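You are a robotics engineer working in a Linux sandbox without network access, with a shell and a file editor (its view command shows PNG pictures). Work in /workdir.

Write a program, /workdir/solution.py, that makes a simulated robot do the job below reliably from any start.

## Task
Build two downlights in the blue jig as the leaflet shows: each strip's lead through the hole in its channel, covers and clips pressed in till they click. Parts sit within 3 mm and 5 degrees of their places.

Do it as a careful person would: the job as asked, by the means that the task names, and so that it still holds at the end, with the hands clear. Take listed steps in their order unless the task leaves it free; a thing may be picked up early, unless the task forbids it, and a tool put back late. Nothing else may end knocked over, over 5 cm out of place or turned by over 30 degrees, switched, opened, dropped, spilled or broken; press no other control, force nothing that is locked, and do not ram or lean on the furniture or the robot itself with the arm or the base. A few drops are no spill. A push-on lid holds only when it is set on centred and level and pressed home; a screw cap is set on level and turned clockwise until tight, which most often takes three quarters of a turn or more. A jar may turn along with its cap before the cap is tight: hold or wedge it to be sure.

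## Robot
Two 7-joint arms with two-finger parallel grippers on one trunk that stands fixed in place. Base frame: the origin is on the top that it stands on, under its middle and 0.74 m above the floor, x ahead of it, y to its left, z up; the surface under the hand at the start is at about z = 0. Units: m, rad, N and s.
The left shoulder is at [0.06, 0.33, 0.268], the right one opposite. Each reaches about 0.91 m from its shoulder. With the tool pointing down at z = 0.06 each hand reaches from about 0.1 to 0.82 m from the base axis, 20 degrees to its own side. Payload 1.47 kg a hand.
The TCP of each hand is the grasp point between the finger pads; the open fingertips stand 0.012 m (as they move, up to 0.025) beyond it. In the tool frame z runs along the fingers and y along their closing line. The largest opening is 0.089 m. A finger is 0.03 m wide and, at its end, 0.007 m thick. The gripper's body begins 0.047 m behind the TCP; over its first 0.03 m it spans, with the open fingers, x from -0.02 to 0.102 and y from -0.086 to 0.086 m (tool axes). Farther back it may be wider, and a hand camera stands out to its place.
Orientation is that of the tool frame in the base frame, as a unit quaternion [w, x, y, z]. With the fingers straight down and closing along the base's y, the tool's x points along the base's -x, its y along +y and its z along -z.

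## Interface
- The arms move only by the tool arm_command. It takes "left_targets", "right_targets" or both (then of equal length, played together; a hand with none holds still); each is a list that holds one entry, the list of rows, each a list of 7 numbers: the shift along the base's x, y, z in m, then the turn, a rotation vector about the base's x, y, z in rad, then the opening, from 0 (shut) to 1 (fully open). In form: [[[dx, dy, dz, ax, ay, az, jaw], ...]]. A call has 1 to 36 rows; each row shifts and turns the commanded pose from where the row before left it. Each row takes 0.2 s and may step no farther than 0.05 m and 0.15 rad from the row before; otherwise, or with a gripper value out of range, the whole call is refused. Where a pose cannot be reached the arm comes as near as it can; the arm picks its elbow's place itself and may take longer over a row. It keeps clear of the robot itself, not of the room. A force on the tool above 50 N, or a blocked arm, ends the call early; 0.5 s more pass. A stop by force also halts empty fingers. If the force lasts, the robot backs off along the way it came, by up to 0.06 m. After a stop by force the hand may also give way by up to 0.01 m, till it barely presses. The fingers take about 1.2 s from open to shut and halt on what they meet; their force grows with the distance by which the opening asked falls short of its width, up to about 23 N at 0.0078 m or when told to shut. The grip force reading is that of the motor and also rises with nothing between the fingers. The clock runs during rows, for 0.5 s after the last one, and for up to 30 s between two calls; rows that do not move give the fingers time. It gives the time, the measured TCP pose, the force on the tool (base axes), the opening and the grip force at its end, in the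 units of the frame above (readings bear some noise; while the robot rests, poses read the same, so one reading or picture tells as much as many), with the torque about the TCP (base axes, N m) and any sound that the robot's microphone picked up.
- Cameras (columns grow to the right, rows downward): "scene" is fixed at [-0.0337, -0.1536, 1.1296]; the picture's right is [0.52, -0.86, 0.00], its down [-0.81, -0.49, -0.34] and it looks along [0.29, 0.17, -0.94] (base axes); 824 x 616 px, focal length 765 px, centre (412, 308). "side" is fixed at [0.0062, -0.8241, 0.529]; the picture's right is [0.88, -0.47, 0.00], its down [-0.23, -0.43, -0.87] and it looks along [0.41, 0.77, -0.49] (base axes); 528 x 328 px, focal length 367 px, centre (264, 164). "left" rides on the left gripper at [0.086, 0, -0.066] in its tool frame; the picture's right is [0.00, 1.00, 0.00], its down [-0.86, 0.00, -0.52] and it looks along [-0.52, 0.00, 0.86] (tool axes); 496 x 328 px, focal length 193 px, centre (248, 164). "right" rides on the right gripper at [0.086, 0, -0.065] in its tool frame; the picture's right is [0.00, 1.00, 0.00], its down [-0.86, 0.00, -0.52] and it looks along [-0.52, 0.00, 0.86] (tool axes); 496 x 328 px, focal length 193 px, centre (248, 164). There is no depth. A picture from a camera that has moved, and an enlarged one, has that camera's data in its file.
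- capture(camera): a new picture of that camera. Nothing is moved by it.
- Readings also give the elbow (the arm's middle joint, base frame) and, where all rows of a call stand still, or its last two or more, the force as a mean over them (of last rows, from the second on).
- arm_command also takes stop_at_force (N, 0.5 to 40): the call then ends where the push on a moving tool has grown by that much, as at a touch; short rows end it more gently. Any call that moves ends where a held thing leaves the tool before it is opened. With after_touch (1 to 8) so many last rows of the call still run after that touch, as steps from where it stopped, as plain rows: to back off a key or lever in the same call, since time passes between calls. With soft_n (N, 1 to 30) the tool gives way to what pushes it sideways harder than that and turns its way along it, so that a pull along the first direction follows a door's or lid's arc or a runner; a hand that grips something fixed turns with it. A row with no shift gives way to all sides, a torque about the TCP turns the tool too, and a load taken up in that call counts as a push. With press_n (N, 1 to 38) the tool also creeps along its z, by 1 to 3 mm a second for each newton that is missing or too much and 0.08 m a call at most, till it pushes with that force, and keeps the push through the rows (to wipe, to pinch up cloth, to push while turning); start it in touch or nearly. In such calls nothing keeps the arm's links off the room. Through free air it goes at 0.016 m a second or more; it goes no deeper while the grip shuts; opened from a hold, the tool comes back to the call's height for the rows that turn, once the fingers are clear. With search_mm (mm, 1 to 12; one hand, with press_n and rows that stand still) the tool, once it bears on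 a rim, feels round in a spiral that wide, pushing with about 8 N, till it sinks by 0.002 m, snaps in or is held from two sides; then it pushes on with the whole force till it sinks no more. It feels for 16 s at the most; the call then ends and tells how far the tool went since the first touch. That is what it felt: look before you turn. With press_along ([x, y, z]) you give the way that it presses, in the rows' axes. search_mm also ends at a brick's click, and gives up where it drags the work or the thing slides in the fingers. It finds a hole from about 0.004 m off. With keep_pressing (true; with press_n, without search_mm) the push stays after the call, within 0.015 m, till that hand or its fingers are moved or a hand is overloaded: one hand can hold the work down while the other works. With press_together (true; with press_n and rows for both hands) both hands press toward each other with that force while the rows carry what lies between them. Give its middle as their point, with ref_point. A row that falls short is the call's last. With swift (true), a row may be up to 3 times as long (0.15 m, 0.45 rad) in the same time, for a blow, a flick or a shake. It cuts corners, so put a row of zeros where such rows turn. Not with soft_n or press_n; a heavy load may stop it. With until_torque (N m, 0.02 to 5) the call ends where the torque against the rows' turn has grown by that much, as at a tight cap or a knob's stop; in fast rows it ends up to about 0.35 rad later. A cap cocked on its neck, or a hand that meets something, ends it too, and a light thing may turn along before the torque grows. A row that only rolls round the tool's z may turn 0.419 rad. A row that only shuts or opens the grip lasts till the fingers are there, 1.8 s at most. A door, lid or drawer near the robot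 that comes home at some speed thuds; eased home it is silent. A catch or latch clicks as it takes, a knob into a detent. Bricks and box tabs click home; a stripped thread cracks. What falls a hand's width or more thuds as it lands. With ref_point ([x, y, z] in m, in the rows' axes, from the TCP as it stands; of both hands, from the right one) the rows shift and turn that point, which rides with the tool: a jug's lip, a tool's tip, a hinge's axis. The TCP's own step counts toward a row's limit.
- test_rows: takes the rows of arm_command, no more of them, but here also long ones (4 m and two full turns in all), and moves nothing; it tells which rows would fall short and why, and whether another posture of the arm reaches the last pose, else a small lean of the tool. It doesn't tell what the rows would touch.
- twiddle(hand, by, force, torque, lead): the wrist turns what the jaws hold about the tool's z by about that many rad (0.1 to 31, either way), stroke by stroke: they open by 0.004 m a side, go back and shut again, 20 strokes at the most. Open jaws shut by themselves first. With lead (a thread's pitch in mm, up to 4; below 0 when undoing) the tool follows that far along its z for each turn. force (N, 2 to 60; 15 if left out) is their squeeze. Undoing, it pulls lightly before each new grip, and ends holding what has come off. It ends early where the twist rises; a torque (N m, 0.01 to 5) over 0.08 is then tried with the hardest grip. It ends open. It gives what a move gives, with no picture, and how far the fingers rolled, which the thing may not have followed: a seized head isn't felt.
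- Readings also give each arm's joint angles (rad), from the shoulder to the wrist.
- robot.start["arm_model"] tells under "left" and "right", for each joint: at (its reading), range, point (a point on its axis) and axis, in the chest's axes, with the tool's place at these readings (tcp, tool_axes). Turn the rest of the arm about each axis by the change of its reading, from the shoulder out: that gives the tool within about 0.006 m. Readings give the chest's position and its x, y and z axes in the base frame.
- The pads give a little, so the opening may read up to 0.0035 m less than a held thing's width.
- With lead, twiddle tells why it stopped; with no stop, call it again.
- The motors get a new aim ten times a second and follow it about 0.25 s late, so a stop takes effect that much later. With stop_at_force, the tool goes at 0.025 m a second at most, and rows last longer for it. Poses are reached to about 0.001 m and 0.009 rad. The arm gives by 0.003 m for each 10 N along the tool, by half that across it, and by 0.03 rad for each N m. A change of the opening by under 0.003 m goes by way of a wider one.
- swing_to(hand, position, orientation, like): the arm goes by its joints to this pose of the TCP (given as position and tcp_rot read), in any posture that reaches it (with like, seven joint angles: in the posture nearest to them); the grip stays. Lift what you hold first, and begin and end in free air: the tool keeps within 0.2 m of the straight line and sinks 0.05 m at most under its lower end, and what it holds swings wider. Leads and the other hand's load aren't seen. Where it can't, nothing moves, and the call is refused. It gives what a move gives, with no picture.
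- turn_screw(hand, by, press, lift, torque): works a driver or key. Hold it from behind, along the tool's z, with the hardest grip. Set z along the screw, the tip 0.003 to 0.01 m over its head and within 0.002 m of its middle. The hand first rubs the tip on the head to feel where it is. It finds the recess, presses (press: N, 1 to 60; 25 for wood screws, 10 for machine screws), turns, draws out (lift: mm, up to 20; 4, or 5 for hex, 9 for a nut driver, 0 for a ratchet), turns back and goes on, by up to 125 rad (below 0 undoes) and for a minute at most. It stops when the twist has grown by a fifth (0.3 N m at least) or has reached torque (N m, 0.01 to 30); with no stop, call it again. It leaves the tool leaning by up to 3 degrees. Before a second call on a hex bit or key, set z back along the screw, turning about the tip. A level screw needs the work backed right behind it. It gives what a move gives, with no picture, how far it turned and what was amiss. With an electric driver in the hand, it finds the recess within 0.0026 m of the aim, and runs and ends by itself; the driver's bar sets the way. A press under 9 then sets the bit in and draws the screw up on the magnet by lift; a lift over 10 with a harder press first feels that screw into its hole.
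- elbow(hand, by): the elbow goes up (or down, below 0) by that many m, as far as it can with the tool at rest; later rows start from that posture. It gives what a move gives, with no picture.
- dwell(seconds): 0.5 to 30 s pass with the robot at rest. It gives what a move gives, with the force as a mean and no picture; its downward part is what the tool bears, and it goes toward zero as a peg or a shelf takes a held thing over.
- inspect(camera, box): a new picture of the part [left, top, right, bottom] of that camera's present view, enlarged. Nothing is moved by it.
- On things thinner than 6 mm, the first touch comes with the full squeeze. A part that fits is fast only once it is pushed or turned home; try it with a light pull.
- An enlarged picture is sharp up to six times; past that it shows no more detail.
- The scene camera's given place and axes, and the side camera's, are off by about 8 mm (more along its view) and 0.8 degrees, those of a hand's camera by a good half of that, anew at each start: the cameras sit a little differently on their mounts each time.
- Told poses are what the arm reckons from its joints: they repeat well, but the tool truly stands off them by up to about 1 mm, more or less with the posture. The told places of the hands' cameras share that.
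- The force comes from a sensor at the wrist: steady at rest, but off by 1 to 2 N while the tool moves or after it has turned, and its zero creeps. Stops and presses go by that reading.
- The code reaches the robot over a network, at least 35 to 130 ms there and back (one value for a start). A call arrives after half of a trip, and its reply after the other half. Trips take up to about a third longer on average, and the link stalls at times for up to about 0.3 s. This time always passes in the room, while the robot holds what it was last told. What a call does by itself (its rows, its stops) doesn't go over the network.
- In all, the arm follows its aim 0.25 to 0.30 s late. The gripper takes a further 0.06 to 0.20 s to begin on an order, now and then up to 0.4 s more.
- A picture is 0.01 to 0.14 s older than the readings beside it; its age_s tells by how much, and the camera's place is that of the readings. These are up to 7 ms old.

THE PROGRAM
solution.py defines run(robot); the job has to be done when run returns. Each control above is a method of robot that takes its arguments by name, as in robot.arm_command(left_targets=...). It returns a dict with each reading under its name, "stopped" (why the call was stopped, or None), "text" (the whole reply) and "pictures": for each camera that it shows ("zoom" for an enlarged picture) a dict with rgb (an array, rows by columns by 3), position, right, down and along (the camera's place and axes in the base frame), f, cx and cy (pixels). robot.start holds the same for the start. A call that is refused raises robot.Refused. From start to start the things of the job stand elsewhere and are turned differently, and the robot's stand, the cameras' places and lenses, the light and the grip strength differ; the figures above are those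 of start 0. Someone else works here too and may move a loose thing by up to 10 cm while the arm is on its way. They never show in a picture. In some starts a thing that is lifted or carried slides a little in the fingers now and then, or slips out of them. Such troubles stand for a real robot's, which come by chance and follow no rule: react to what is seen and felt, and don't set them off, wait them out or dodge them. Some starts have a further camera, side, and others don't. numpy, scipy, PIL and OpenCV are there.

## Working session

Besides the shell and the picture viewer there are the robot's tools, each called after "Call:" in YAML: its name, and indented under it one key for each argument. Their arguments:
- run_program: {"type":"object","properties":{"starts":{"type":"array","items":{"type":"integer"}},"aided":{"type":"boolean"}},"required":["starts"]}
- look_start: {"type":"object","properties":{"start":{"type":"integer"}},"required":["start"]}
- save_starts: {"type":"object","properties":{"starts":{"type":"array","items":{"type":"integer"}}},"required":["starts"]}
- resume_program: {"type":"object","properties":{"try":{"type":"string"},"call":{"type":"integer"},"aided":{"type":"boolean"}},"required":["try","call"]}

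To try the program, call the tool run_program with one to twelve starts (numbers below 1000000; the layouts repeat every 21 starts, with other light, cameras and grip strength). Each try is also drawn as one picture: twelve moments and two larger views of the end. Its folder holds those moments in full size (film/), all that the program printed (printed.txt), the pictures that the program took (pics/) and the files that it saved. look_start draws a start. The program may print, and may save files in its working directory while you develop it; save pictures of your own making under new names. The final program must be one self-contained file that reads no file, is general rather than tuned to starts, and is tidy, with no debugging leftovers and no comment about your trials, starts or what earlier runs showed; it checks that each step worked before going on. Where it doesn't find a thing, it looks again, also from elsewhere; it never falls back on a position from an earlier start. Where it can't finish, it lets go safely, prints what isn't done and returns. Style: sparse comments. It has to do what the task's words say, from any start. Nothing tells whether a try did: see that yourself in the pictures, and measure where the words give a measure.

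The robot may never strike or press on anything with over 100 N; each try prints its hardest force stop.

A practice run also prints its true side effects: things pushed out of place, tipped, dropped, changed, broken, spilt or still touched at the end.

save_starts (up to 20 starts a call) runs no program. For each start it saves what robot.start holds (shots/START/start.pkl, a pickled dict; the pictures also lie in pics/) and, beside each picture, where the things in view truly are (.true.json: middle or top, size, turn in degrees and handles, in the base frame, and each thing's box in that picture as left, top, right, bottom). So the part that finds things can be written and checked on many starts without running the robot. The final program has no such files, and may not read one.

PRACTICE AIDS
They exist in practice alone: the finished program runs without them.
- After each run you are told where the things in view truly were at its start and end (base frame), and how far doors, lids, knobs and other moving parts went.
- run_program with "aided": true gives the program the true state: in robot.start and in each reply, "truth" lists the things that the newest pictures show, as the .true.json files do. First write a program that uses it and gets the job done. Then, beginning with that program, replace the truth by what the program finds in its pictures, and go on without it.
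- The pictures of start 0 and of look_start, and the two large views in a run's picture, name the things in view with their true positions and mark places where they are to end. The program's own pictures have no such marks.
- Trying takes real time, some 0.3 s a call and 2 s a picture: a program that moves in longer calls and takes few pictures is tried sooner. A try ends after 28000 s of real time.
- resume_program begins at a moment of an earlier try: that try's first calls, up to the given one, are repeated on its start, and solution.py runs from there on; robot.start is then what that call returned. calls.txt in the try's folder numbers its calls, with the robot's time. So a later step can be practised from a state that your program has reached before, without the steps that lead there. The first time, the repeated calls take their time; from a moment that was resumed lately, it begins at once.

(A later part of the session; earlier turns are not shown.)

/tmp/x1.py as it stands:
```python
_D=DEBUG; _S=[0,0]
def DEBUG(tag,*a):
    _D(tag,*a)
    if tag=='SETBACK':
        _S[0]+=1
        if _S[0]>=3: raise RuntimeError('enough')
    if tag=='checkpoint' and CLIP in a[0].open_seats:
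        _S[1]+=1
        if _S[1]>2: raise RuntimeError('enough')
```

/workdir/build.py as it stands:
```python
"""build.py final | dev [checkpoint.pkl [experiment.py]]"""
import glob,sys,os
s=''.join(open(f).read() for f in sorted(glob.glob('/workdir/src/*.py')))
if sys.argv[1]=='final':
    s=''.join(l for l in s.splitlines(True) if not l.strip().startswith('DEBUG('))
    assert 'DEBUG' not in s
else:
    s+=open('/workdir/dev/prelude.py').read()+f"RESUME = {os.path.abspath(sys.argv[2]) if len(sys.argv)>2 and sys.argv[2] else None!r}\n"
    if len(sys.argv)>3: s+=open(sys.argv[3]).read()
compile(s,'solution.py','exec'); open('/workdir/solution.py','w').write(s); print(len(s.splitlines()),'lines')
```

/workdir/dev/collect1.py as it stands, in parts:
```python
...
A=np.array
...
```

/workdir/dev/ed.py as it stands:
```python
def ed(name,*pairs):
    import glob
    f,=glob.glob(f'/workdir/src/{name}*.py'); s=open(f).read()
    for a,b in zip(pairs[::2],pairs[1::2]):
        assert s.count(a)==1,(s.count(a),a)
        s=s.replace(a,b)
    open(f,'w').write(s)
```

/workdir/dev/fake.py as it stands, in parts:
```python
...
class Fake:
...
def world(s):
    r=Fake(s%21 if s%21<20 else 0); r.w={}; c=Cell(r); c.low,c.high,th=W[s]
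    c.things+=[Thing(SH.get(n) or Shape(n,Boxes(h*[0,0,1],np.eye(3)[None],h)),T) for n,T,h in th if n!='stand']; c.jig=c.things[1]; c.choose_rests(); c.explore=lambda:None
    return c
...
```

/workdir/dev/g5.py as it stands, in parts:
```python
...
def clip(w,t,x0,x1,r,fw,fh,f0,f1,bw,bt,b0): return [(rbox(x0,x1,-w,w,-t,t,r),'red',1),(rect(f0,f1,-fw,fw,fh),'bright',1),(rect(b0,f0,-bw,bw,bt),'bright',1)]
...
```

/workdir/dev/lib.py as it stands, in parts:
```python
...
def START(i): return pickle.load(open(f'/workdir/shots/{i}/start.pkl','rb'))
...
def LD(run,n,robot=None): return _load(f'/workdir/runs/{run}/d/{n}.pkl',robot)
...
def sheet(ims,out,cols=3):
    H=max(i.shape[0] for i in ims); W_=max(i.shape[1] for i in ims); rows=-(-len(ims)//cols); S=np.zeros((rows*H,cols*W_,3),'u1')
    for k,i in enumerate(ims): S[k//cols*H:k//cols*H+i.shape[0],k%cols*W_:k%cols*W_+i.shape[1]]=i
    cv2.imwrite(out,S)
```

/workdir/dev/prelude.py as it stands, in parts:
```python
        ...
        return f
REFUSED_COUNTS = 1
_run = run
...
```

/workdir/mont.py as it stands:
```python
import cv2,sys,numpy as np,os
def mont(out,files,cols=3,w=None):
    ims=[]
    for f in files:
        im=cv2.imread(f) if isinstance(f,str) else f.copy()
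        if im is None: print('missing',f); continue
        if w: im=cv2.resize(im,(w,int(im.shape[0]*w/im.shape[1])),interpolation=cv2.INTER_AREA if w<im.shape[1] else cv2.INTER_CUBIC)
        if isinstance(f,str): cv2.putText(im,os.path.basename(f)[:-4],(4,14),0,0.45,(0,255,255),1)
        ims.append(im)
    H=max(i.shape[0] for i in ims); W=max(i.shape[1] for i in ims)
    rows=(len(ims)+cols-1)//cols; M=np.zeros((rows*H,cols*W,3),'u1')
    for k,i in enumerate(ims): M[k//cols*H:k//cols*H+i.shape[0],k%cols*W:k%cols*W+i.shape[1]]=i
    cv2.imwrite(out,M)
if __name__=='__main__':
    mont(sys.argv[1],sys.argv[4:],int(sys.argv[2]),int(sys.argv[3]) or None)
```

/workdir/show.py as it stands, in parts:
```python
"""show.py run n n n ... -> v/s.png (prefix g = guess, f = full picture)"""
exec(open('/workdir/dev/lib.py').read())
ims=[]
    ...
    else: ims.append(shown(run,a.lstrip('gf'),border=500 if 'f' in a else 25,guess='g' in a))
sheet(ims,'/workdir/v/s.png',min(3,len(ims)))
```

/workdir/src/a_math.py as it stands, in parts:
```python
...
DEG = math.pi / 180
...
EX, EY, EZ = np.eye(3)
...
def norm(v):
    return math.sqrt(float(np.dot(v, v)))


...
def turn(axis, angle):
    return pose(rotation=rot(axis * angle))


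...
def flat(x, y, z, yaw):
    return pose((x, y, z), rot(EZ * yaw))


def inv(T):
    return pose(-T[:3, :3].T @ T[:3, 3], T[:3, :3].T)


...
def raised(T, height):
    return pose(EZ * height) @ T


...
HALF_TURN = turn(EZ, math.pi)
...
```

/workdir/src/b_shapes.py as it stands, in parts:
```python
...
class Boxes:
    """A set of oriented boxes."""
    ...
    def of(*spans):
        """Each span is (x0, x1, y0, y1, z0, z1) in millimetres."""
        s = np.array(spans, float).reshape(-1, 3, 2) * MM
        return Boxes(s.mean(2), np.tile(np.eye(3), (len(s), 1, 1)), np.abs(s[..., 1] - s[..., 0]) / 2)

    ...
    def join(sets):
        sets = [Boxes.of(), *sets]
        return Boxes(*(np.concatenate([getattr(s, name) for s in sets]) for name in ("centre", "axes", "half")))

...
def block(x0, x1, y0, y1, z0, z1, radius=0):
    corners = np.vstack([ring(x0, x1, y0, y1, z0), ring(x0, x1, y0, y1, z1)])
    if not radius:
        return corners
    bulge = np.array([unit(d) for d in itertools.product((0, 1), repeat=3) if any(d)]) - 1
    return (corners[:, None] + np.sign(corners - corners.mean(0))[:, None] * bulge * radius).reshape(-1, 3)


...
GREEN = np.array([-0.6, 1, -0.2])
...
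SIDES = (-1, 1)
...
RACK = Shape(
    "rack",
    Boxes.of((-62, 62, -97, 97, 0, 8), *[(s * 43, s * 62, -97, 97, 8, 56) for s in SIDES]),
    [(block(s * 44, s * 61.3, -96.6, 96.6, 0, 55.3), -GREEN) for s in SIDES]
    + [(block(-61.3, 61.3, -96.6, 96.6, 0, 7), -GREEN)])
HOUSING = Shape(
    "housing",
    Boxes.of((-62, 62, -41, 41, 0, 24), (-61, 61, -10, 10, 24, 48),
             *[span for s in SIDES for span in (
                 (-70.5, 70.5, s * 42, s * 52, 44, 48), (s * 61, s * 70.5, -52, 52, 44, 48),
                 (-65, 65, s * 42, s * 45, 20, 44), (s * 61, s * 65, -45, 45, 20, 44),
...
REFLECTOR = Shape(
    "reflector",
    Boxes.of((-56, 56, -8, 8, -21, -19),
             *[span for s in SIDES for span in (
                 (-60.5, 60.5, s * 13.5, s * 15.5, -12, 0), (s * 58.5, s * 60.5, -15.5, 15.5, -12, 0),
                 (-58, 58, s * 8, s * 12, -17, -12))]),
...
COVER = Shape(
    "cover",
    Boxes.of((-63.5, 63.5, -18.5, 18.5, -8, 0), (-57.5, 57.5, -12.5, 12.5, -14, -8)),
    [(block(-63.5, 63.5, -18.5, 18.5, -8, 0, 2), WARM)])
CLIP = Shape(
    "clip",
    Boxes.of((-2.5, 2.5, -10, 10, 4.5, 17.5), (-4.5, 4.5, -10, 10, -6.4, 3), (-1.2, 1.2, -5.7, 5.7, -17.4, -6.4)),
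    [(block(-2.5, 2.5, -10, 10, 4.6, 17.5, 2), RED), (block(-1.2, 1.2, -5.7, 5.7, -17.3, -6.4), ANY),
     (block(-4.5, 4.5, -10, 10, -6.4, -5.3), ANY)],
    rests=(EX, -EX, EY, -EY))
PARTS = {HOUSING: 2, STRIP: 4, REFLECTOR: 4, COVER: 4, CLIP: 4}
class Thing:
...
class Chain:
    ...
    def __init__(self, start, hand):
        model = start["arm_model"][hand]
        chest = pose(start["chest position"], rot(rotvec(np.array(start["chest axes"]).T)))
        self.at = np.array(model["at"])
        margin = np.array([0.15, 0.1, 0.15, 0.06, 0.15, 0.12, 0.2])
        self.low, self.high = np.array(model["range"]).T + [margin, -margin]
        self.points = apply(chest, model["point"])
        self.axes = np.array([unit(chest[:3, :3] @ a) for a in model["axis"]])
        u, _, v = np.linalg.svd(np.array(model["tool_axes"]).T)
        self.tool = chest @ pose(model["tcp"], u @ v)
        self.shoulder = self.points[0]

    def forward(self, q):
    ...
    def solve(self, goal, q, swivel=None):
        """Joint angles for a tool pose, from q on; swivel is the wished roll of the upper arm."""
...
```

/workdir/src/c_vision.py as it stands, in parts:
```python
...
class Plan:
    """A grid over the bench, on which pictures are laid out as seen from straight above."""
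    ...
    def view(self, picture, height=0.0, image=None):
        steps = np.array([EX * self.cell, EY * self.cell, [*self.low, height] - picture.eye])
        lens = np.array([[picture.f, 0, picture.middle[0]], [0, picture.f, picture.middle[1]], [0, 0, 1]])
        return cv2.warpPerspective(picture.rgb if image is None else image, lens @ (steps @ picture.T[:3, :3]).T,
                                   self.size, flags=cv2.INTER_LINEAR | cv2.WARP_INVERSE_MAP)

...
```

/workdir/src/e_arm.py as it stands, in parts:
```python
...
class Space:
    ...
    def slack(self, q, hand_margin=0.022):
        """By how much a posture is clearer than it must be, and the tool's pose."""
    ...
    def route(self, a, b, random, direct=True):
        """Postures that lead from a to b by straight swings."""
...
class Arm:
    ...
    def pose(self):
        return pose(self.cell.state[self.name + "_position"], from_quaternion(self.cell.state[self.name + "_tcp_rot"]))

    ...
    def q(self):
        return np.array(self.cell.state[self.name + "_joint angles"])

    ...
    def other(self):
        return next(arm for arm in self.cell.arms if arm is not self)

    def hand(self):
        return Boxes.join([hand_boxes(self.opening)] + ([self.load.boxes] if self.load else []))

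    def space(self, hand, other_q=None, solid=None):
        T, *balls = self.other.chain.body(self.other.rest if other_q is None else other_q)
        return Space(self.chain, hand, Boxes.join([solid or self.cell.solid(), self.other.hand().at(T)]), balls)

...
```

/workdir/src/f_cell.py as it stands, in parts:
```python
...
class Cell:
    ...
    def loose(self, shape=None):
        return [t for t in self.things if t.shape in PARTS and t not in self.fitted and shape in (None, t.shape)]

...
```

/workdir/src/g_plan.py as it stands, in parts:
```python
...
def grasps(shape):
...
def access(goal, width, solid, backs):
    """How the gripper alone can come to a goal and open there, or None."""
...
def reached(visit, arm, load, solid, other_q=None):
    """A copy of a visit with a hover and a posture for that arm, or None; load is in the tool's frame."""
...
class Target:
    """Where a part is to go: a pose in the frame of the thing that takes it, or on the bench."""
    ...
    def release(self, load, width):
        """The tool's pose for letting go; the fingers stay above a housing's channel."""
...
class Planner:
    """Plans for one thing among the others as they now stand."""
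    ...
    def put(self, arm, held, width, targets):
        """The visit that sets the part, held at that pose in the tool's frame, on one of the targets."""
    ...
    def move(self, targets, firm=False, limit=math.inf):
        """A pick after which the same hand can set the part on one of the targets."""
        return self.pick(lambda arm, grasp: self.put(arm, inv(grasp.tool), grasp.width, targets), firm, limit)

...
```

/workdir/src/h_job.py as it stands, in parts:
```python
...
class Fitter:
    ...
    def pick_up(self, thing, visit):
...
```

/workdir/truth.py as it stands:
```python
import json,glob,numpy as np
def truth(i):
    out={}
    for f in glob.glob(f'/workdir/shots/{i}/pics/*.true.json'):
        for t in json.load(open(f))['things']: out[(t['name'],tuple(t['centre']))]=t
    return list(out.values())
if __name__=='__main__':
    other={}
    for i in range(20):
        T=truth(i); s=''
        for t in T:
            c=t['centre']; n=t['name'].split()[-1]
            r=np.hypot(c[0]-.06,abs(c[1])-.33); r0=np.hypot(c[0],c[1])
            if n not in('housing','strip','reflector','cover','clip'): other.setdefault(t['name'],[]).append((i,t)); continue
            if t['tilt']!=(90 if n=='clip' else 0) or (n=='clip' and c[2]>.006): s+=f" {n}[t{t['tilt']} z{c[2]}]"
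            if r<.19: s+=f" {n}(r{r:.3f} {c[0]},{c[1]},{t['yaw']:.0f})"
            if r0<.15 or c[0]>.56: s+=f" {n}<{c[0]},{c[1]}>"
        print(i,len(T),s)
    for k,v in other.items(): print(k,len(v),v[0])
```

```bash
cd /workdir && sed -i 's/^REFUSED_COUNTS = 1/REFUSED_COUNTS = 0/' dev/prelude.py; grep -E "q=" runs/007_start4/log.txt | cut -c1-220; python3 - <<'E'
exec(open('/workdir/dev/lib.py').read())
print(np.array(START(4)['arm_model']['right']['range']).T)
ims=[]
for run,n in (('006_start2',6),('006_start2',9),('006_start2',26),('006_start2',27)):
    d=LD(run,n); p=d['picture']; r=[t for t in d['things'] if t.shape is RACK] or [Thing(RACK,d['guess'])]
    pl=Plan(r[0].position-[.075,.11,0],r[0].position+[.075,.11,0],.00025); im=pl.view(p,.0545); im=(255*(im/255.)**.55).astype('u1')[...,::-1].copy()
    for y in range(-100,101,10): v=int((y+110)*4); cv2.line(im,(0,v),(12,v),(0,255,255)); cv2.putText(im,str(y),(14,v+4),0,.4,(0,255,255))
    ims.append(im)
sheet(ims[:3],'/workdir/v/s.png',3)
E
```

```text
[327 386s]   . swing l  [271.5 541.  360.6] F [ 0.  -0.2 -0.1] w 44.3  q=-0.76,-0.60,-0.02,2.20,-0.00,1.54,0.01
[329 389s]   . swing r  [ 504.7 -395.5  356.6] F [ 0.3 -0.5 -0.6] w 34.0  q=-0.24,-0.36,-0.11,2.18,0.54,1.06,-0.16
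[330 392s]   . swing r  [ 181.9 -253.   154.6] F [ 0.  -0.5 -0.1] w 34.0  q=1.12,-0.57,-0.35,2.75,2.91,-0.94,-0.45
[334 397s]   . arm_c r {'rows': '7 [  0.    0.6 -96.8] jaw 45.0'} [ 181.8 -252.5   57.9] F [ 0.1 -0.4 -0.3] w 44.7  q=1.16,-0.26,-0.47,2.87,2.90,-0.53,-0.50
[340 404s]   . arm_c r {'rows': '8 [ -0.2  -0.  100.8] jaw 0.0'} [ 182.  -252.6  154.9] F [ 0.2  0.3 -0.2] w 30.9  q=1.13,-0.57,-0.36,2.75,2.91,-0.95,-0.47
[341 404s] at q=1.13,-0.57,-0.36,2.75,2.91,-0.95,-0.47 planned q=1.13,-0.57,-0.36,2.75,2.90,-0.95,-0.45
[341 404s] ['q=0.99,0.03,0.00,1.82,-0.01,1.29,1.00', 'q=0.99,0.13,0.00,2.08,-0.01,0.93,1.00']
[341 404s]   REFUSED swing_to it found no way there; nothing moved to q=0.99,0.03,0.00,1.82,-0.01,1.29,1.00
[343 406s]   . swing r  [ 294.3 -220.1  173.1] F [ 0.4 -0.4 -0.4] w 30.9  q=1.11,-0.51,-0.33,2.65,2.62,-0.73,-0.33
[343 406s] asked q=1.11,-0.51,-0.33,2.65,2.62,-0.72,-0.32
[344 407s]   . swing r  [ 386.6 -164.2  220. ] F [-0.1 -0.9 -0.4] w 30.9  q=1.10,-0.45,-0.30,2.56,2.33,-0.50,-0.18
[344 407s] asked q=1.10,-0.45,-0.29,2.56,2.33,-0.50,-0.18
[345 408s]   . swing r  [442.8 -89.6 282.3] F [-0.3  0.  -0.6] w 30.4  q=1.10,-0.39,-0.26,2.47,2.02,-0.28,-0.02
[345 408s] asked q=1.08,-0.39,-0.26,2.47,2.03,-0.28,-0.03
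[346 410s]   . swing r  [458.5  -7.2 339.8] F [ 0.4 -0.4 -0.6] w 30.4  q=1.07,-0.33,-0.23,2.38,1.75,-0.05,0.11
[346 410s] asked q=1.07,-0.33,-0.22,2.37,1.74,-0.05,0.12
[347 411s]   . swing r  [438.9  69.3 377.6] F [ 0.3 -0.4  0.5] w 30.4  q=1.02,-0.27,-0.15,2.28,1.46,0.18,0.26
[347 411s] asked q=1.06,-0.27,-0.18,2.28,1.45,0.17,0.26
[348 412s]   . swing r  [398.4 126.3 387.7] F [ 0.4 -0.9 -0.4] w 30.4  q=1.01,-0.21,-0.12,2.19,1.17,0.40,0.40
[348 412s] asked q=1.04,-0.21,-0.15,2.19,1.16,0.39,0.41
[349 413s]   . swing r  [353.7 155.6 373. ] F [ 0.4 -0.4 -0.3] w 30.4  q=0.99,-0.15,-0.07,2.10,0.87,0.62,0.56
[349 413s] asked q=1.03,-0.15,-0.11,2.10,0.87,0.62,0.56
[350 414s]   . swing r  [323.1 153.1 342.1] F [ 0.4  0.1 -0.6] w 30.4  q=0.97,-0.09,-0.03,2.00,0.58,0.84,0.70
[350 414s] asked q=1.01,-0.09,-0.07,2.00,0.57,0.84,0.70
[351 415s]   . swing r  [314.7 124.2 310.9] F [ 0.2  0.2 -0.4] w 30.4  q=0.96,-0.03,-0.00,1.91,0.28,1.07,0.84
[351 415s] asked q=1.00,-0.03,-0.04,1.91,0.28,1.07,0.85
[352 417s]   . swing r  [331.3  76.6 292.9] F [ 0.   0.1 -0.6] w 30.4  q=0.97,0.03,0.02,1.82,-0.01,1.29,1.00
[352 417s] asked q=0.99,0.03,0.00,1.82,-0.01,1.29,1.00
[353 418s]   . swing r  [331.6  77.6 163.7] F [ 0.1  0.1 -0.9] w 30.4  q=0.95,0.13,0.04,2.07,-0.02,0.93,1.00
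[353 418s] asked q=0.99,0.13,0.00,2.08,-0.01,0.93,1.00
[[-3.0543 -2.0246 -3.0543 -0.0524 -3.0543 -1.6581 -3.0543]
 [ 3.0543  2.0595  3.0543  3.1591  3.0543  3.1067  3.0543]]
```

View /workdir/v/s.png

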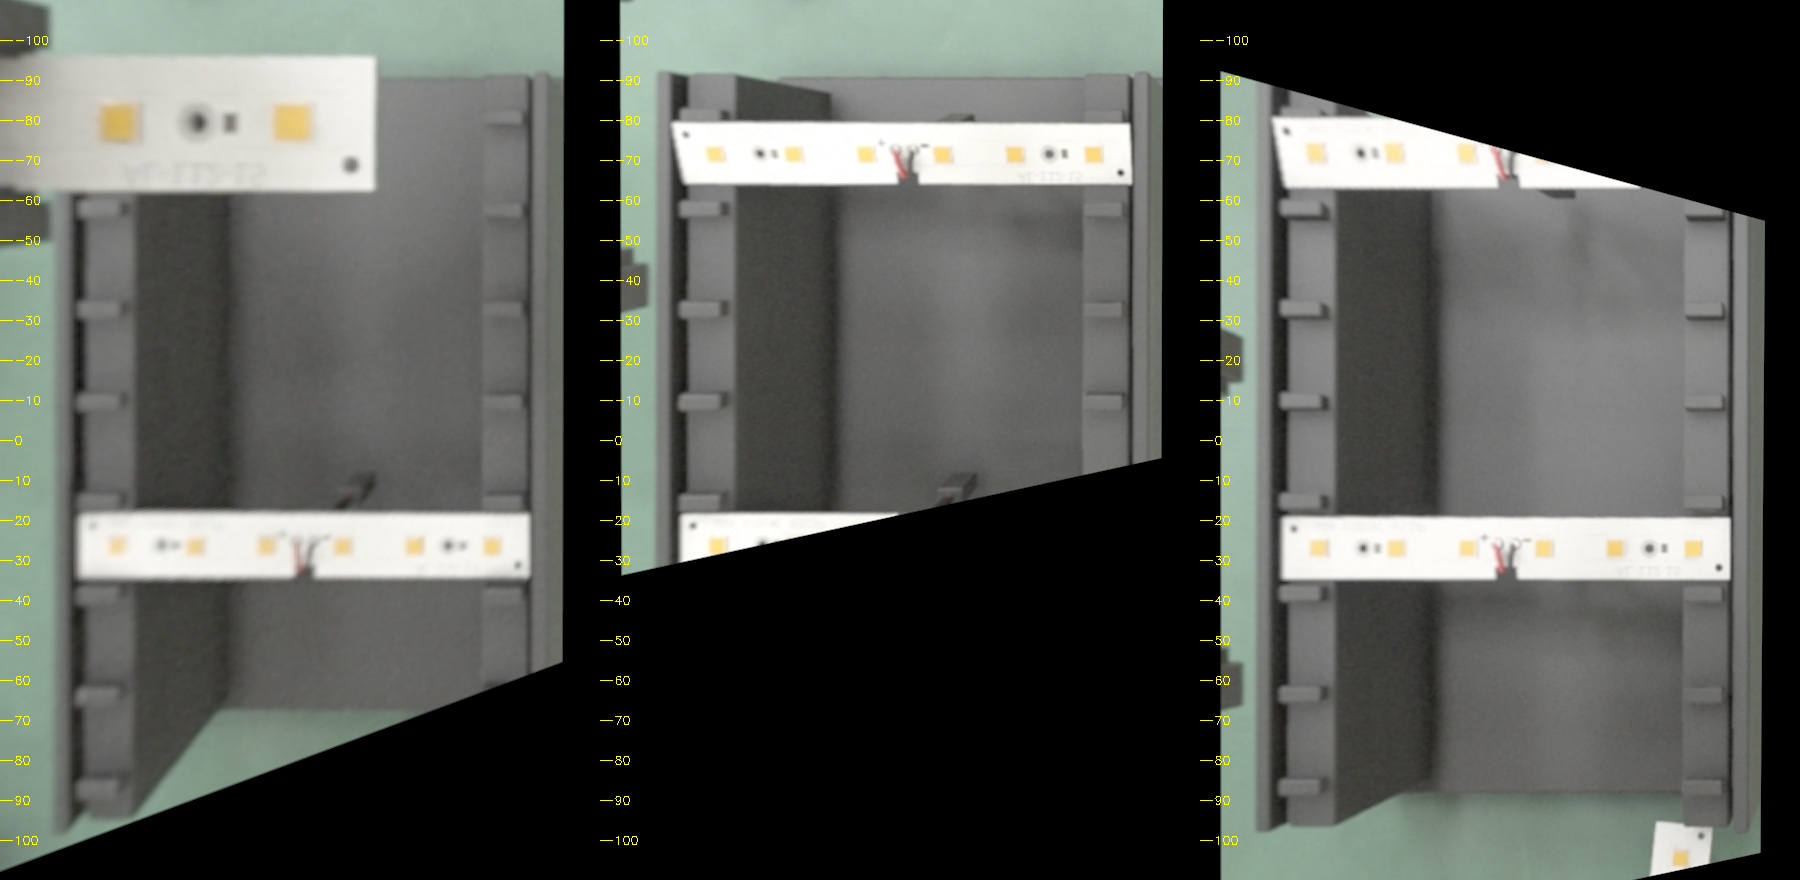

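```bash
cd /workdir && sed -n '/^\[264 /,/^\[277 /p' runs/006_start2/log.txt | cut -c1-200; cat > /tmp/t.py <<'E'
import sys; sys.argv=['x']
__name__='x'
exec(open('/workdir/dev/fake.py').read())
r=Fake(2); r.w={}
f,st=LD('006_start2','ck264',r); c=f.cell; r.s=dict(c.state); OUT=[]
t=min(c.loose(REFLECTOR),key=lambda t:norm(t.position-[.125,-.05,0]))
v=Planner(c,t).move(f.open_seats[REFLECTOR],True); f.pick_up(t,v); a=v.arm
p=Planner(c,t).put(a,a.load.T,a.width,f.open_seats[REFLECTOR]); sp=a.space(a.hand(),a.other.q)
print(a.q,p.q,sp.slack(a.q)[0],sp.slack(p.q)[0],sp.slack(a.q,0)[0])
for h in np.arange(0,.15,.01): print(round(sp.slack(a.chain.solve(raised(a.pose,h),a.q))[0]*1000),end=' ')
print(sp.route(a.q,p.q,c.random))
E
python3 /tmp/t.py 2>&1 | tail -20
```

```text
[264 303s] placed #57 strip bel 0.00 sup 0.00 n 0 d=[0. 0. 0.] r=[-0.  0. -0.] [330.9 -72.   55.9] yaw 0.4 tilt 0.1
[264 303s] PLAN reflector [125.8 -55.   21. ] yaw 124.8 tilt 0.0 left cost 0.0 width 31 open 45 tooltilt 0 at [ 0.   0.  18.7]
[265 304s]   . swing l  [125.1 -55.1  89.4] F [-0.5  0.4  0. ] w 28.9 
[267 307s]   . arm_c l {'rows': '1 [0. 0. 0.] jaw 45.0'} [125.6 -55.2  89.2] F [-0.3  0.1  0. ] w 44.8 
[268 307s] take #58 reflector bel 0.98 sup 0.95 n 210 d=[ 0.4 -0.2 -0. ] r=[ 0.  0. -0.] [126.1 -55.2  21. ] yaw 124.7 tilt 0.0
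[269 308s]   . arm_c l {'rows': '4 [  0.5  -0.  -31.5] jaw 45.0'} [126.6 -54.9  58.5] F [-0.3  0.2 -0.1] w 44.8 
[270 308s] take #59 reflector bel 0.97 sup 0.92 n 212 d=[-0.1 -0.1 -0. ] r=[-0. -0. -0.] [126.  -55.3  21. ] yaw 124.7 tilt 0.0
[271 309s]   . arm_c l {'rows': '3 [-0.6 -0.4 -0.8] jaw 45.0'} [125.8 -55.9  57.5] F [ 0.   0.1 -0.1] w 44.8 
[272 311s]   . arm_c l {'stop_at_force': 4, 'rows': '4 [  0.2   0.6 -17.8] jaw 45.0'} [125.8 -54.8  39.8] F [ 0.2 -0.2  0.2] w 44.8 
[273 312s]   . arm_c l {'rows': '1 [0. 0. 0.] jaw 0.0'} [125.8 -54.8  39.9] F [ 0.1 -0.3  0.3] w 30.4 
[274 314s]   . arm_c l {'rows': '3 [ 0.2 -0.5 14.8] jaw 0.0'} [126.7 -55.   54.2] F [-0.4  0.1 -0.1] w 30.4 
[275 315s]   . arm_c l {'rows': '4 [-1.  -0.  35.5] jaw 0.0'} [124.8 -55.5  90.7] F [ 0.   0.  -0.3] w 30.4 
[276 315s] load #60 reflector bel 0.83 sup 0.78 n 201 tool d=[0.7 0.6 0.6] r=[-0.1 -0.1 -0.4] 
[276 315s] SETBACK the left arm found no way
[277 318s]   . arm_c l {'rows': '9 [ 0.  0. 70.] jaw 0.0'} [125.1 -55.4 160.5] F [-0.2  0.  -0.2] w 30.4 
[ 1.402  -0.0242 -0.      2.5153  0.      0.6504  0.4382] [ 0.6826 -0.3226 -0.      2.5634  0.0001  0.9007  0.684 ] 0.001798509752795642 0.018000000000000002 0.04969585115119464
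2 -8 -18 -28 -28 -28 -28 -28 -23 -17 -7 3 13 18 18 None
```

```bash
cd /workdir && cat > /tmp/e.py <<'E'
import sys; sys.path.insert(0,'dev')
from ed import ed
ed('b_','''    Boxes.of((-62, 62, -97, 97, 0, 8), *[(s * 43, s * 62, -97, 97, 8, 56) for s in SIDES]),
    [(block(s * 44, s * 61.3, -96.6, 96.6, 0, 55.3), -GREEN) for s in SIDES]
    + [(block(-61.3, 61.3, -96.6, 96.6, 0, 7), -GREEN)])''','''    Boxes.of((-62, 62, -95, 95, 0, 8), *[(s * 43.5, s * 62, -95, 95, 8, 55.5) for s in SIDES]),
    [(block(s * 44, s * 61.4, -94.7, 94.7, 0, 55.3), -GREEN) for s in SIDES]
    + [(block(-61.4, 61.4, -94.7, 94.7, 0, 7.4), -GREEN)])''')
ed('e_','''        """By how much a posture is clearer than it must be, and the tool's pose."""''','''        """By how much a posture is clearer than it must be."""''',
"        return min(gaps), T","        return min(gaps)",
"self.slack(q, 0)[0] < 0","self.slack(q, 0) < 0","self.slack(q, 0)[0] > 0","self.slack(q, 0) > 0","self.slack(q)[0] < 0","self.slack(q) < 0",
'''        (slack_a, A), (slack_b, B) = self.slack(a), self.slack(b)
''','''        slack_a, slack_b = self.slack(a) - 0.003, self.slack(b) - 0.003
''','''        line = B[:3, 3] - A[:3, 3] + 1e-9
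        for share in np.concatenate([shares[i::4] for i in (2, 0, 1, 3)]):
            slack, T = self.slack(a + share * (b - a))
            way = T[:3, 3] - A[:3, 3]
            need = min(0, slack_a - 0.002 + 0.05 * share * length, slack_b - 0.002 + 0.05 * (1 - share) * length)
            if (slack < need or T[2, 3] < min(A[2, 3], B[2, 3]) - 0.04
                    or norm(way - line * np.clip(way @ line / (line @ line), 0, 1)) > 0.18):
                return False
        return True
''','''        return all(self.slack(a + share * (b - a))
                   > min(0, slack_a + 0.05 * share * length, slack_b + 0.05 * (1 - share) * length)
                   for i in (2, 0, 1, 3) for share in shares[i::4])
''','''        for height, q in itertools.product((0.05, 0.13), (a, b)):
            yield self.chain.solve(raised(self.chain.forward(q)[0], height), q)
''','''        for height, aside, q in itertools.product((0.05, 0.13), (0 * EX, EX, EY, -EY, -EX), (a, b)):
            yield self.chain.solve(pose(height * EZ + 0.07 * aside) @ self.chain.forward(q)[0], q)
''',
'''                for posture in route:
''','''                for posture in [stage for a, b in zip([self.q] + route, route) for stage in self.chain.stages(a, b)]:
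''')
ed('b_','''    def body(self, q):''','''    def stages(self, a, b):
        """Splits a swing into parts in which the tool keeps near a straight line."""
        shares = np.linspace(0, 1, 7)[:, None]
        path = np.array([self.forward(q)[0][:3, 3] for q in a + shares * (b - a)])
        stray = np.linalg.norm(path - path[0] - shares * (path[-1] - path[0]), axis=1).max()
        if stray < 0.14 and path[:, 2].min() > path[[0, -1], 2].min() - 0.03:
            return [b]
        return self.stages(a, (a + b) / 2) + self.stages((a + b) / 2, b)

    def body(self, q):''')
ed('f_',"space.slack(q)[0]","space.slack(q)")
ed('g_',"0.4 * abs(q[2]) + 0.2 * abs(q[4])","0.4 * abs(q[2]) + 0.3 * q[4] ** 2")
E
python3 /tmp/e.py; python3 build.py dev runs/006_start4/d/ck326.pkl /tmp/x1.py
cat > /tmp/t.py <<'E'
import sys; sys.argv=['x']
__name__='x'
exec(open('/workdir/dev/fake.py').read())
for s in (23,21):
  c=world(s)
  print(c.jig.position)
  c.things=[t for t in c.things if t.shape not in PARTS or t.shape is CLIP]
  t=c.loose(CLIP)[0]; c.things=[x for x in c.things if x.shape is not CLIP]
  H=[Thing(HOUSING,c.jig.T@pose((0,s*.065,.03))) for s in SIDES]; c.things+=H+[Thing(COVER,h.T@pose((0,s*.026,.056))) for h in H for s in SIDES]
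  P=Planner(c,t)
  for g in grasps(CLIP):
    if g.firm and g.tool[0,2]<=-.3 and g.tool[1,1]>0:
      o=''
      for h in H:
        for s in SIDES:
          for tw in (pose(),HALF_TURN):
            tg=Target(h,pose((s*.082,0,.0264))@tw); goal=tg.release(Thing(CLIP,inv(g.tool)),g.width)
            v=access(goal,g.width,P.solid,[EZ])
            o+='' if not v else ''.join(a.name[0] if reached(v,a,Boxes.of(),P.solid) else '.' for a in c.arms)
          o+='|'
      o+='  pick '
      for yaw in range(0,360,45):
        goal=flat(.38,-.25,.0045,yaw*DEG)@turn(EY,-90*DEG)@g.tool
        v=access(goal,g.width,P.solid,[EZ])
        o+='-- ' if not v else ''.join(a.name[0] if reached(v,a,Boxes.of(),P.solid) else '.' for a in c.arms)+' '
      print(np.round(g.tool[:3,3]*1000,1),round(math.degrees(math.atan2(-g.tool[0,2],-g.tool[2,2]))),round(g.tool[1,1]),round(g.cost,1),o)
E
python3 /tmp/t.py 2>&1 | head -50
```

```text
1851 lines
[0.3288 0.0208 0.    ]
[24.3  0.  11.4] 35 1 0.4 lr|lr|lr|lr|  pick -- -- -- -- -- -- -- -- 
[22.7  0.  14.6] 28 1 0.4 lr|lr|lr|lr|  pick -- -- -- -- -- -- -- -- 
[25.5  0.   7.9] 42 1 0.4 ..|lr|lr|lr|  pick -- -- -- -- -- -- -- -- 
[20.7  0.  17.7] 21 1 0.4 lr|lr|lr|lr|  pick -- -- -- -- -- -- -- -- 
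[24.3  0.  15.4] 35 1 0.0 lr|lr|lr|lr|  pick -- -- -- -- -- -- -- -- 
[22.7  0.  18.6] 28 1 0.0 lr|lr|lr|lr|  pick -- -- -- -- -- -- -- -- 
[25.5  0.  11.9] 42 1 0.0 ..|lr|lr|lr|  pick -- -- -- -- -- -- -- -- 
[20.7  0.  21.7] 21 1 0.0 lr|lr|lr|lr|  pick -- -- -- -- -- -- -- -- 
[24.3  0.  19.4] 35 1 0.4 lr|lr|lr|lr|  pick -- -- -- -- -- -- -- -- 
[22.7  0.  22.6] 28 1 0.4 lr|lr|lr|lr|  pick -- -- -- -- -- -- -- -- 
[25.5  0.  15.9] 42 1 0.4 ..|lr|lr|lr|  pick -- -- -- -- -- -- -- -- 
[20.7  0.  25.7] 21 1 0.4 lr|lr|lr|lr|  pick -- -- -- -- -- -- -- -- 
[24.3  0.  23.4] 35 1 0.8 lr|lr|lr|lr|  pick -- -- -- -- -- -- -- -- 
[22.7  0.  26.6] 28 1 0.8 lr|lr|lr|lr|  pick -- -- -- -- -- -- -- -- 
[25.5  0.  19.9] 42 1 0.8 ..|lr|lr|lr|  pick -- -- -- -- -- -- -- -- 
[20.7  0.  29.7] 21 1 0.8 lr|lr|lr|lr|  pick -- -- -- -- -- -- -- -- 
[-5.3  0.  29.7] 30 1 0.3 lr|lr|lr|lr|  pick -- -- -- -- -- -- -- -- 
[-1.3  0.  29.7] 30 1 0.3 ||||  pick -- -- -- -- -- -- -- -- 
[ 2.7  0.  29.7] 30 1 0.3 ||||  pick -- -- -- -- -- -- -- -- 
[0.2787 0.1194 0.    ]
[24.3  0.  11.4] 35 1 0.4 |lr|l.|lr|  pick -- -- -- -- -- -- -- -- 
[22.7  0.  14.6] 28 1 0.4 lr|lr|l.|lr|  pick -- -- -- -- -- -- -- -- 
[25.5  0.   7.9] 42 1 0.4 |lr|l.|l.|  pick -- -- -- -- -- -- -- -- 
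[20.7  0.  17.7] 21 1 0.4 lr|lr|l.|lr|  pick -- -- -- -- -- -- -- -- 
[24.3  0.  15.4] 35 1 0.0 |lr|l.|lr|  pick -- -- -- -- -- -- -- -- 
[22.7  0.  18.6] 28 1 0.0 lr|lr|l.|lr|  pick -- -- -- -- -- -- -- -- 
[25.5  0.  11.9] 42 1 0.0 |lr|l.|l.|  pick -- -- -- -- -- -- -- -- 
[20.7  0.  21.7] 21 1 0.0 lr|lr|l.|lr|  pick -- -- -- -- -- -- -- -- 
[24.3  0.  19.4] 35 1 0.4 |lr|l.|lr|  pick -- -- -- -- -- -- -- -- 
[22.7  0.  22.6] 28 1 0.4 lr|lr|l.|lr|  pick -- -- -- -- -- -- -- -- 
[25.5  0.  15.9] 42 1 0.4 |lr|l.|l.|  pick -- -- -- -- -- -- -- -- 
[20.7  0.  25.7] 21 1 0.4 lr|lr|l.|lr|  pick -- -- -- -- -- -- -- -- 
[24.3  0.  23.4] 35 1 0.8 |lr|l.|lr|  pick -- -- -- -- -- -- -- -- 
[22.7  0.  26.6] 28 1 0.8 lr|lr|l.|lr|  pick -- -- -- -- -- -- -- -- 
[25.5  0.  19.9] 42 1 0.8 |lr|l.|l.|  pick -- -- -- -- -- -- -- -- 
[20.7  0.  29.7] 21 1 0.8 lr|lr|l.|lr|  pick -- -- -- -- -- -- -- -- 
[-5.3  0.  29.7] 30 1 0.3 lr|lr|l.|lr|  pick -- -- -- -- -- -- -- -- 
[-1.3  0.  29.7] 30 1 0.3 ||||  pick -- -- -- -- -- -- -- -- 
[ 2.7  0.  29.7] 30 1 0.3 ||||  pick -- -- -- -- -- -- -- -- 
```

Call:
resume_program:
  try: "006_start4"
  call: 326

```text
start 4: the program ran to its end; ended at 634 s after 183 calls; force stops 0; side effects: none; picture: runs/008_start4/film.png
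truly, at the start (base frame, m): downlight housing middle [0.305, 0.395, 0.024], turned 1.0 degrees; wired led strip middle [0.437, 0.609, 0.02], turned -61.0 degrees; channel reflector middle [0.134, 0.166, 0.011], turned 78.0 degrees; wired led strip middle [0.4, 0.31, 0.02], turned -168.0 degrees; channel reflector middle [0.197, -0.097, 0.011], turned 1.0 degrees; downlight housing middle [0.208, 0.559, 0.024], turned -81.0 degrees; wired led strip middle [0.49, 0.431, 0.034], turned 0.0 degrees; channel reflector middle [0.181, -0.253, 0.011], turned 81.0 degrees; wired led strip middle [0.305, 0.19, 0.03], turned 39.0 degrees; channel reflector middle [0.297, -0.25, 0.011], turned -58.0 degrees; channel cover middle [0.417, -0.001, 0.007], turned 30.0 degrees; spring clip middle [0.625, 0.47, 0.005], turned 138.0 degrees; channel cover middle [0.42, -0.093, 0.007], turned 1.0 degrees; spring clip middle [0.491, 0.065, 0.005], turned 173.0 degrees; channel cover middle [0.456, -0.161, 0.007], turned -1.0 degrees; spring clip middle [0.514, 0.163, 0.005], turned -76.0 degrees
truly, at the end (base frame, m): downlight housing middle [0.331, 0.235, 0.054], turned 0.0 degrees; wired led strip middle [0.331, 0.131, 0.036], turned -180.0 degrees; channel reflector middle [0.331, 0.131, 0.067], turned 180.0 degrees; channel reflector middle [0.331, 0.262, 0.067], turned 0.0 degrees; downlight housing middle [0.33, 0.105, 0.054], turned 180.0 degrees; wired led strip middle [0.331, 0.21, 0.036], turned 0.0 degrees; channel reflector middle [0.33, 0.079, 0.067], turned 0.0 degrees; wired led strip middle [0.33, 0.262, 0.036], turned 0.0 degrees; channel reflector middle [0.331, 0.21, 0.067], turned 0.0 degrees; channel cover middle [0.331, 0.261, 0.079], turned 180.0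 degrees; channel cover middle [0.33, 0.131, 0.079], turned 0.0 degrees; spring clip middle [0.186, 0.082, 0.005], turned -101.0 degrees; channel cover middle [0.33, 0.079, 0.079], turned 0.0 degrees; spring clip middle [0.514, 0.163, 0.005], turned -76.0 degrees; channel cover middle [0.331, 0.209, 0.079], turned 0.0 degrees; spring clip middle [0.34, 0.383, 0.005], turned -45.0 degrees
itter(cell).build()
    ~~~~~~~~~~~~~~~~~~^^
  File "solution.py", line 1723, in build
    DEBUG("checkpoint", self)
    ~~~~~^^^^^^^^^^^^^^^^^^^^
  File "solution.py", line 1851, in DEBUG
    if _S[1]>2: raise RuntimeError('enough')
                ^^^^^^^^^^^^^^^^^^^^^^^^^^^^
RuntimeError: enough
```

```bash
cd /workdir && sed -n '/PLAN cover/,$p' runs/008_start4/log.txt | grep -E "STOP|HEARD|^\[[0-9]+ [0-9]+s\] [a-zA-Z]" | cut -c1-180 | head -80; ls runs/008_start4/d | grep ck
```

```text
[371 442s] PLAN cover [ 493.7 -319.4   14. ] yaw 155.4 tilt 0.0 right cost 0.0 width 37 open 51 tooltilt 0 at [ 0.   0.  17.8]
[375 446s] take #17 cover bel 1.00 sup 1.00 n 111 d=[0.3 0.2 0. ] r=[ 0.  -0.   0.1] [ 494.  -319.2   14. ] yaw 155.4 tilt 0.0
[377 448s] take #18 cover bel 1.00 sup 1.00 n 116 d=[-0.2  0.2 -0. ] r=[0. 0. 0.] [ 493.8 -318.9   14. ] yaw 155.4 tilt 0.0
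[383 456s] load #19 cover bel 0.92 sup 0.92 n 106 tool d=[-0.  -0.6  0.4] r=[-0.4 -0.  -0.1] 
[386 460s] load #20 cover bel 0.82 sup 0.82 n 89 tool d=[ 0.9 -0.4 -2.1] r=[-0.1  1.5 -0.4] 
[386 460s] base #21 housing bel 1.00 sup 1.00 n 98 d=[0.2 1.7 0.1] r=[0.  0.  0.1] [331.6 235.5  29.6] yaw 0.2 tilt 0.0
[388 462s] load #22 cover bel 0.84 sup 0.84 n 86 tool d=[-1.   0.3  2.3] r=[ 0.4 -1.7  0.3] 
[388 462s] base #23 housing bel 1.00 sup 1.00 n 125 d=[ 0.1 -0.3  0.3] r=[0. 0. 0.] [331.7 235.2  29.9] yaw 0.2 tilt 0.0
[390 466s]   . arm_c r {'stop_at_force': 4, 'rows': '5 [ -0.3   0.3 -13.4] jaw 0.0'} [331.8 208.8 104.5] F [ 0.2  0.2 -1. ] w 36.7 STOP row 5 ( the force on the tool changed by as 
[390 466s] touch [-0.2  0.2  0.3] 0.0
[391 468s] pushed [-0.1  0.9 -0. ] False
[394 472s] placed #24 cover bel 0.98 sup 0.98 n 115 d=[-0.7  0.6 -0.4] r=[-0.4  0.2 -0.2] [331.1 209.9  85.4] yaw -180.0 tilt 0.5
[394 472s] PLAN cover [ 456.8 -160.7   14. ] yaw 179.0 tilt 0.0 right cost 0.0 width 37 open 51 tooltilt 0 at [ 0.   0.  17.8]
[397 476s] take #25 cover bel 1.00 sup 1.00 n 112 d=[0.3 0.4 0. ] r=[0. 0. 0.] [ 457.1 -160.3   14. ] yaw 179.0 tilt 0.0
[399 479s] take #26 cover bel 1.00 sup 1.00 n 117 d=[ 0.1  0.2 -0. ] r=[-0. -0. -0.] [ 457.2 -160.1   14. ] yaw 179.0 tilt 0.0
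[405 487s] load #27 cover bel 0.92 sup 0.92 n 106 tool d=[-1.  -0.7 -0.2] r=[ 0.   0.3 -0.1] 
[408 489s] load #28 cover bel 0.83 sup 0.83 n 89 tool d=[ 0.5  0.2 -1.1] r=[ 0.3  0.8 -0.2] 
[408 489s] base #29 housing bel 1.00 sup 1.00 n 95 d=[0.1 0.4 0.1] r=[ 0.  0. -0.] [331.6 105.2  29.5] yaw -0.1 tilt 0.1
[410 491s] load #30 cover bel 0.80 sup 0.80 n 87 tool d=[-0.2 -0.2  0.9] r=[-0.6 -0.9  0.1] 
[410 491s] base #31 housing bel 1.00 sup 1.00 n 123 d=[0.5 0.  0.3] r=[ 0.  -0.  -0.1] [332.1 105.3  29.8] yaw -0.2 tilt 0.1
[412 494s] touch [-0.   0.2  0.4] 0.09380893530991363
[413 497s]   . arm_c r {'stop_at_force': 20, 'rows': '10 [-0.  -0.3 -9.3] jaw 0.0'} [332.6  78.4 103.6] F [-0.5 -0.6  1.3] w 36.7 STOP row 10  the force on the tool changed by as m
[413 497s] pushed [-0.  -0.1  0.4] False
[416 500s] placed #32 cover bel 0.96 sup 0.96 n 115 d=[-0.8  0.1 -1. ] r=[-0.9  0.5  0.2] [331.1  79.3  84.8] yaw -180.0 tilt 1.0
[416 500s] PLAN cover [421.1 -92.9  14. ] yaw 1.1 tilt 0.0 right cost 0.1 width 37 open 51 tooltilt 0 at [ 0.   0.  17.8]
[419 503s] take #33 cover bel 1.00 sup 1.00 n 112 d=[0.4 0.7 0. ] r=[ 0. -0. -0.] [421.4 -92.2  14. ] yaw 1.0 tilt 0.0
[421 506s] take #34 cover bel 1.00 sup 1.00 n 117 d=[ 0.4  0.1 -0. ] r=[-0. -0.  0.] [421.8 -92.1  14. ] yaw 1.0 tilt 0.0
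[427 514s] load #35 cover bel 0.92 sup 0.92 n 106 tool d=[ 0.1 -0.8  0.2] r=[-0.1  0.3 -0.2] 
[430 517s] load #36 cover bel 0.88 sup 0.88 n 88 tool d=[ 0.1  0.1 -0.1] r=[ 0.2 -0.   0.2] 
[430 517s] base #37 housing bel 1.00 sup 1.00 n 68 d=[-0.5 -0.2  0.1] r=[-0.   0.   0.1] [331.6 105.   29.9] yaw -0.0 tilt 0.1
[432 520s] load #38 cover bel 0.84 sup 0.84 n 89 tool d=[-0.1  0.4  0.2] r=[-0.1 -0.1 -0. ] 
[432 520s] base #39 housing bel 1.00 sup 1.00 n 45 d=[ 0.1 -0.1  0. ] r=[ 0.  -0.   0.1] [331.7 104.9  29.9] yaw 0.1 tilt 0.1
[434 523s]   . arm_c r {'stop_at_force': 4, 'rows': '5 [  0.3   0.3 -13.5] jaw 0.0'} [331.2 130.8 104.3] F [-0.4 -0.6 -0.1] w 36.7 STOP row 5 ( the force on the tool changed by as 
[434 523s] touch [-0.3  0.2  0.3] 0.0
[435 526s] pushed [-0.2  0.7  0.1] False
[438 529s] placed #40 cover bel 0.99 sup 0.99 n 115 d=[-0.6  0.6 -0.6] r=[-0.5  0.4 -0.2] [331.  131.6  85.3] yaw -0.1 tilt 0.6
[438 529s] PLAN cover [417.7  -0.8  14. ] yaw 29.6 tilt 0.0 right cost 1.8 width 37 open 46 tooltilt 0 at [-30.    0.   17.8]
[441 532s] take #41 cover bel 1.00 sup 1.00 n 110 d=[0.2 0.1 0. ] r=[ 0. -0.  0.] [417.9  -0.7  14. ] yaw 29.6 tilt 0.0
[443 535s] take #42 cover bel 1.00 sup 1.00 n 109 d=[-0.   0.4 -0. ] r=[ 0. -0.  0.] [417.9  -0.3  14. ] yaw 29.6 tilt 0.0
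[449 543s] load #43 cover bel 0.96 sup 0.96 n 102 tool d=[ 0.7 -0.7 -0.1] r=[-0.7 -0.1  0. ] 
[452 547s] load #44 cover bel 0.81 sup 0.81 n 91 tool d=[-1.1  0.7  2.6] r=[-0.4 -2.9  0.1] 
[452 547s] base #45 housing bel 0.97 sup 0.97 n 71 d=[-0.3  0.4 -0. ] r=[ 0. -0.  0.] [331.4 235.6  29.9] yaw 0.2 tilt 0.0
[454 549s] load #46 cover bel 0.84 sup 0.84 n 102 tool d=[ 0.4 -0.4  0.4] r=[ 0.5 -0.4 -0.2] 
[454 549s] base #47 housing bel 0.99 sup 0.99 n 68 d=[-0.2 -0.2 -0.1] r=[ 0. -0. -0.] [331.2 235.5  29.8] yaw 0.2 tilt 0.0
[456 552s]   . arm_c r {'stop_at_force': 4, 'rows': '5 [  0.1  -0.  -13.3] jaw 0.0'} [362.4 261.8 104.6] F [-0.9 -1.1  0. ] w 36.7 STOP row 5 ( the force on the tool changed by as 
[456 552s] touch [ 0.2 -0.2 -0.1] 0.0
[457 555s] pushed [ 0.2  0.2 -0.1] False
[460 559s] placed #48 cover bel 1.00 sup 1.00 n 110 d=[ 0.1 -0.  -0.1] r=[ 3.8 -0.5 -0.2] [331.3 261.4  85.7] yaw 180.0 tilt 3.9
[460 559s] PLAN clip [ 380.  -356.9    4.5] yaw -108.4 tilt 90.0 right cost 1.2 width 20 open 34 tooltilt 48 at [25.5  0.  11.9]
[465 569s] take #49 clip bel 1.00 sup 1.00 n 88 d=[ 0.7 -0.3 -0. ] r=[-0.  -0.   0.2] [ 380.7 -357.2    4.5] yaw 137.1 tilt 90.0
[467 571s] take #50 clip bel 1.00 sup 0.99 n 118 d=[ 0.  -0.1 -0. ] r=[-0.  -0.   0.1] [ 380.7 -357.3    4.5] yaw 135.3 tilt 90.0
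[473 579s] load #51 clip bel 0.92 sup 0.87 n 103 tool d=[-0.5 -0.9  0.4] r=[-0.3 -2.1 -0.1] 
[476 585s] load #52 clip bel 0.92 sup 0.83 n 63 tool d=[ 1.7  1.  -1.4] r=[ 0.2 18.   1.1] 
[476 585s] base #53 housing bel 0.98 sup 0.98 n 55 d=[-0.4  1.   0.1] r=[ 0.  -0.  -0.2] [331.3 105.9  29.9] yaw -0.1 tilt 0.1
[478 587s] load #54 clip bel 0.63 sup 0.74 n 89 tool d=[ 1.6  0.2 -1.1] r=[ 0.1 -1.3 -0.4] 
[478 587s] base #55 housing bel 0.00 sup 0.00 n 0 d=[0. 0. 0.] r=[0. 0. 0.] [331.3 105.9  29.9] yaw -0.1 tilt 0.1
[480 590s]   . arm_c r {'stop_at_force': 4, 'rows': '5 [ -0.   -0.6 -14.1] jaw 0.0'} [225.2 105.5  68.1] F [-0.1 -0.1  0.8] w 19.9 STOP row 5 ( the force on the tool changed by as 
[480 590s] touch [ 0.3 -0.   5.9] 2.9999999999999956
[481 594s] pushed [-2.3  0.6 -3.3] False
[482 596s] HEARD ['heard: thud'] {}
[484 598s] placed #56 clip bel 0.11 sup 0.23 n 127 d=[-4.4  0.   3.7] r=[ 0.   3.7 -0. ] [244.9 106.1  59.8] yaw 179.9 tilt 3.5
[491 610s] take #57 clip bel 0.92 sup 0.76 n 98 d=[ 0.1 -0.4 -1.3] r=[-0.9 -0.1  1.2] [419.9 260.6  11.7] yaw -0.7 tilt 130.4
[493 612s] take #58 clip bel 0.97 sup 0.97 n 34 d=[-0.5  0.2  1. ] r=[-0.2 -3.2  0.6] [419.4 260.8  12.8] yaw 0.1 tilt 127.1
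[499 620s] load #59 clip bel 0.96 sup 0.88 n 145 tool d=[-0.3 -0.7  0.4] r=[ 0.1 -0.9  0. ] 
[502 624s] load #60 clip bel 0.81 sup 0.70 n 61 tool d=[ 2.   0.7 -1.8] r=[ 0.1  4.7 -0. ] 
[504 626s] load #61 clip bel 0.78 sup 0.72 n 106 tool d=[-0.9  0.1  1. ] r=[-0.3 -0.9 -0.3] 
[506 630s]   . arm_c l {'stop_at_force': 4, 'rows': '7 [ -0.4   0.5 -18.5] jaw 0.0'} [338.7 384.5  30.9] F [ 0.  -0.2  0.4] w 19.9 STOP row 7 ( the force on the tool changed by as 
[506 630s] touch [-0.4  0.2  0.1] 0.0
[509 634s] placed #62 clip bel 0.90 sup 0.70 n 109 d=[ 1.2 -1.   1.6] r=[-3.  -3.1 -0.3] [341.2 382.1   6.1] yaw 136.0 tilt 94.4
[509 634s] Traceback (most recent call last):
[509 634s] END real 317 cpu 8
ck326.pkl
ck347.pkl
ck371.pkl
ck394.pkl
ck416.pkl
ck438.pkl
ck460.pkl
ck484.pkl
ck509.pkl
```

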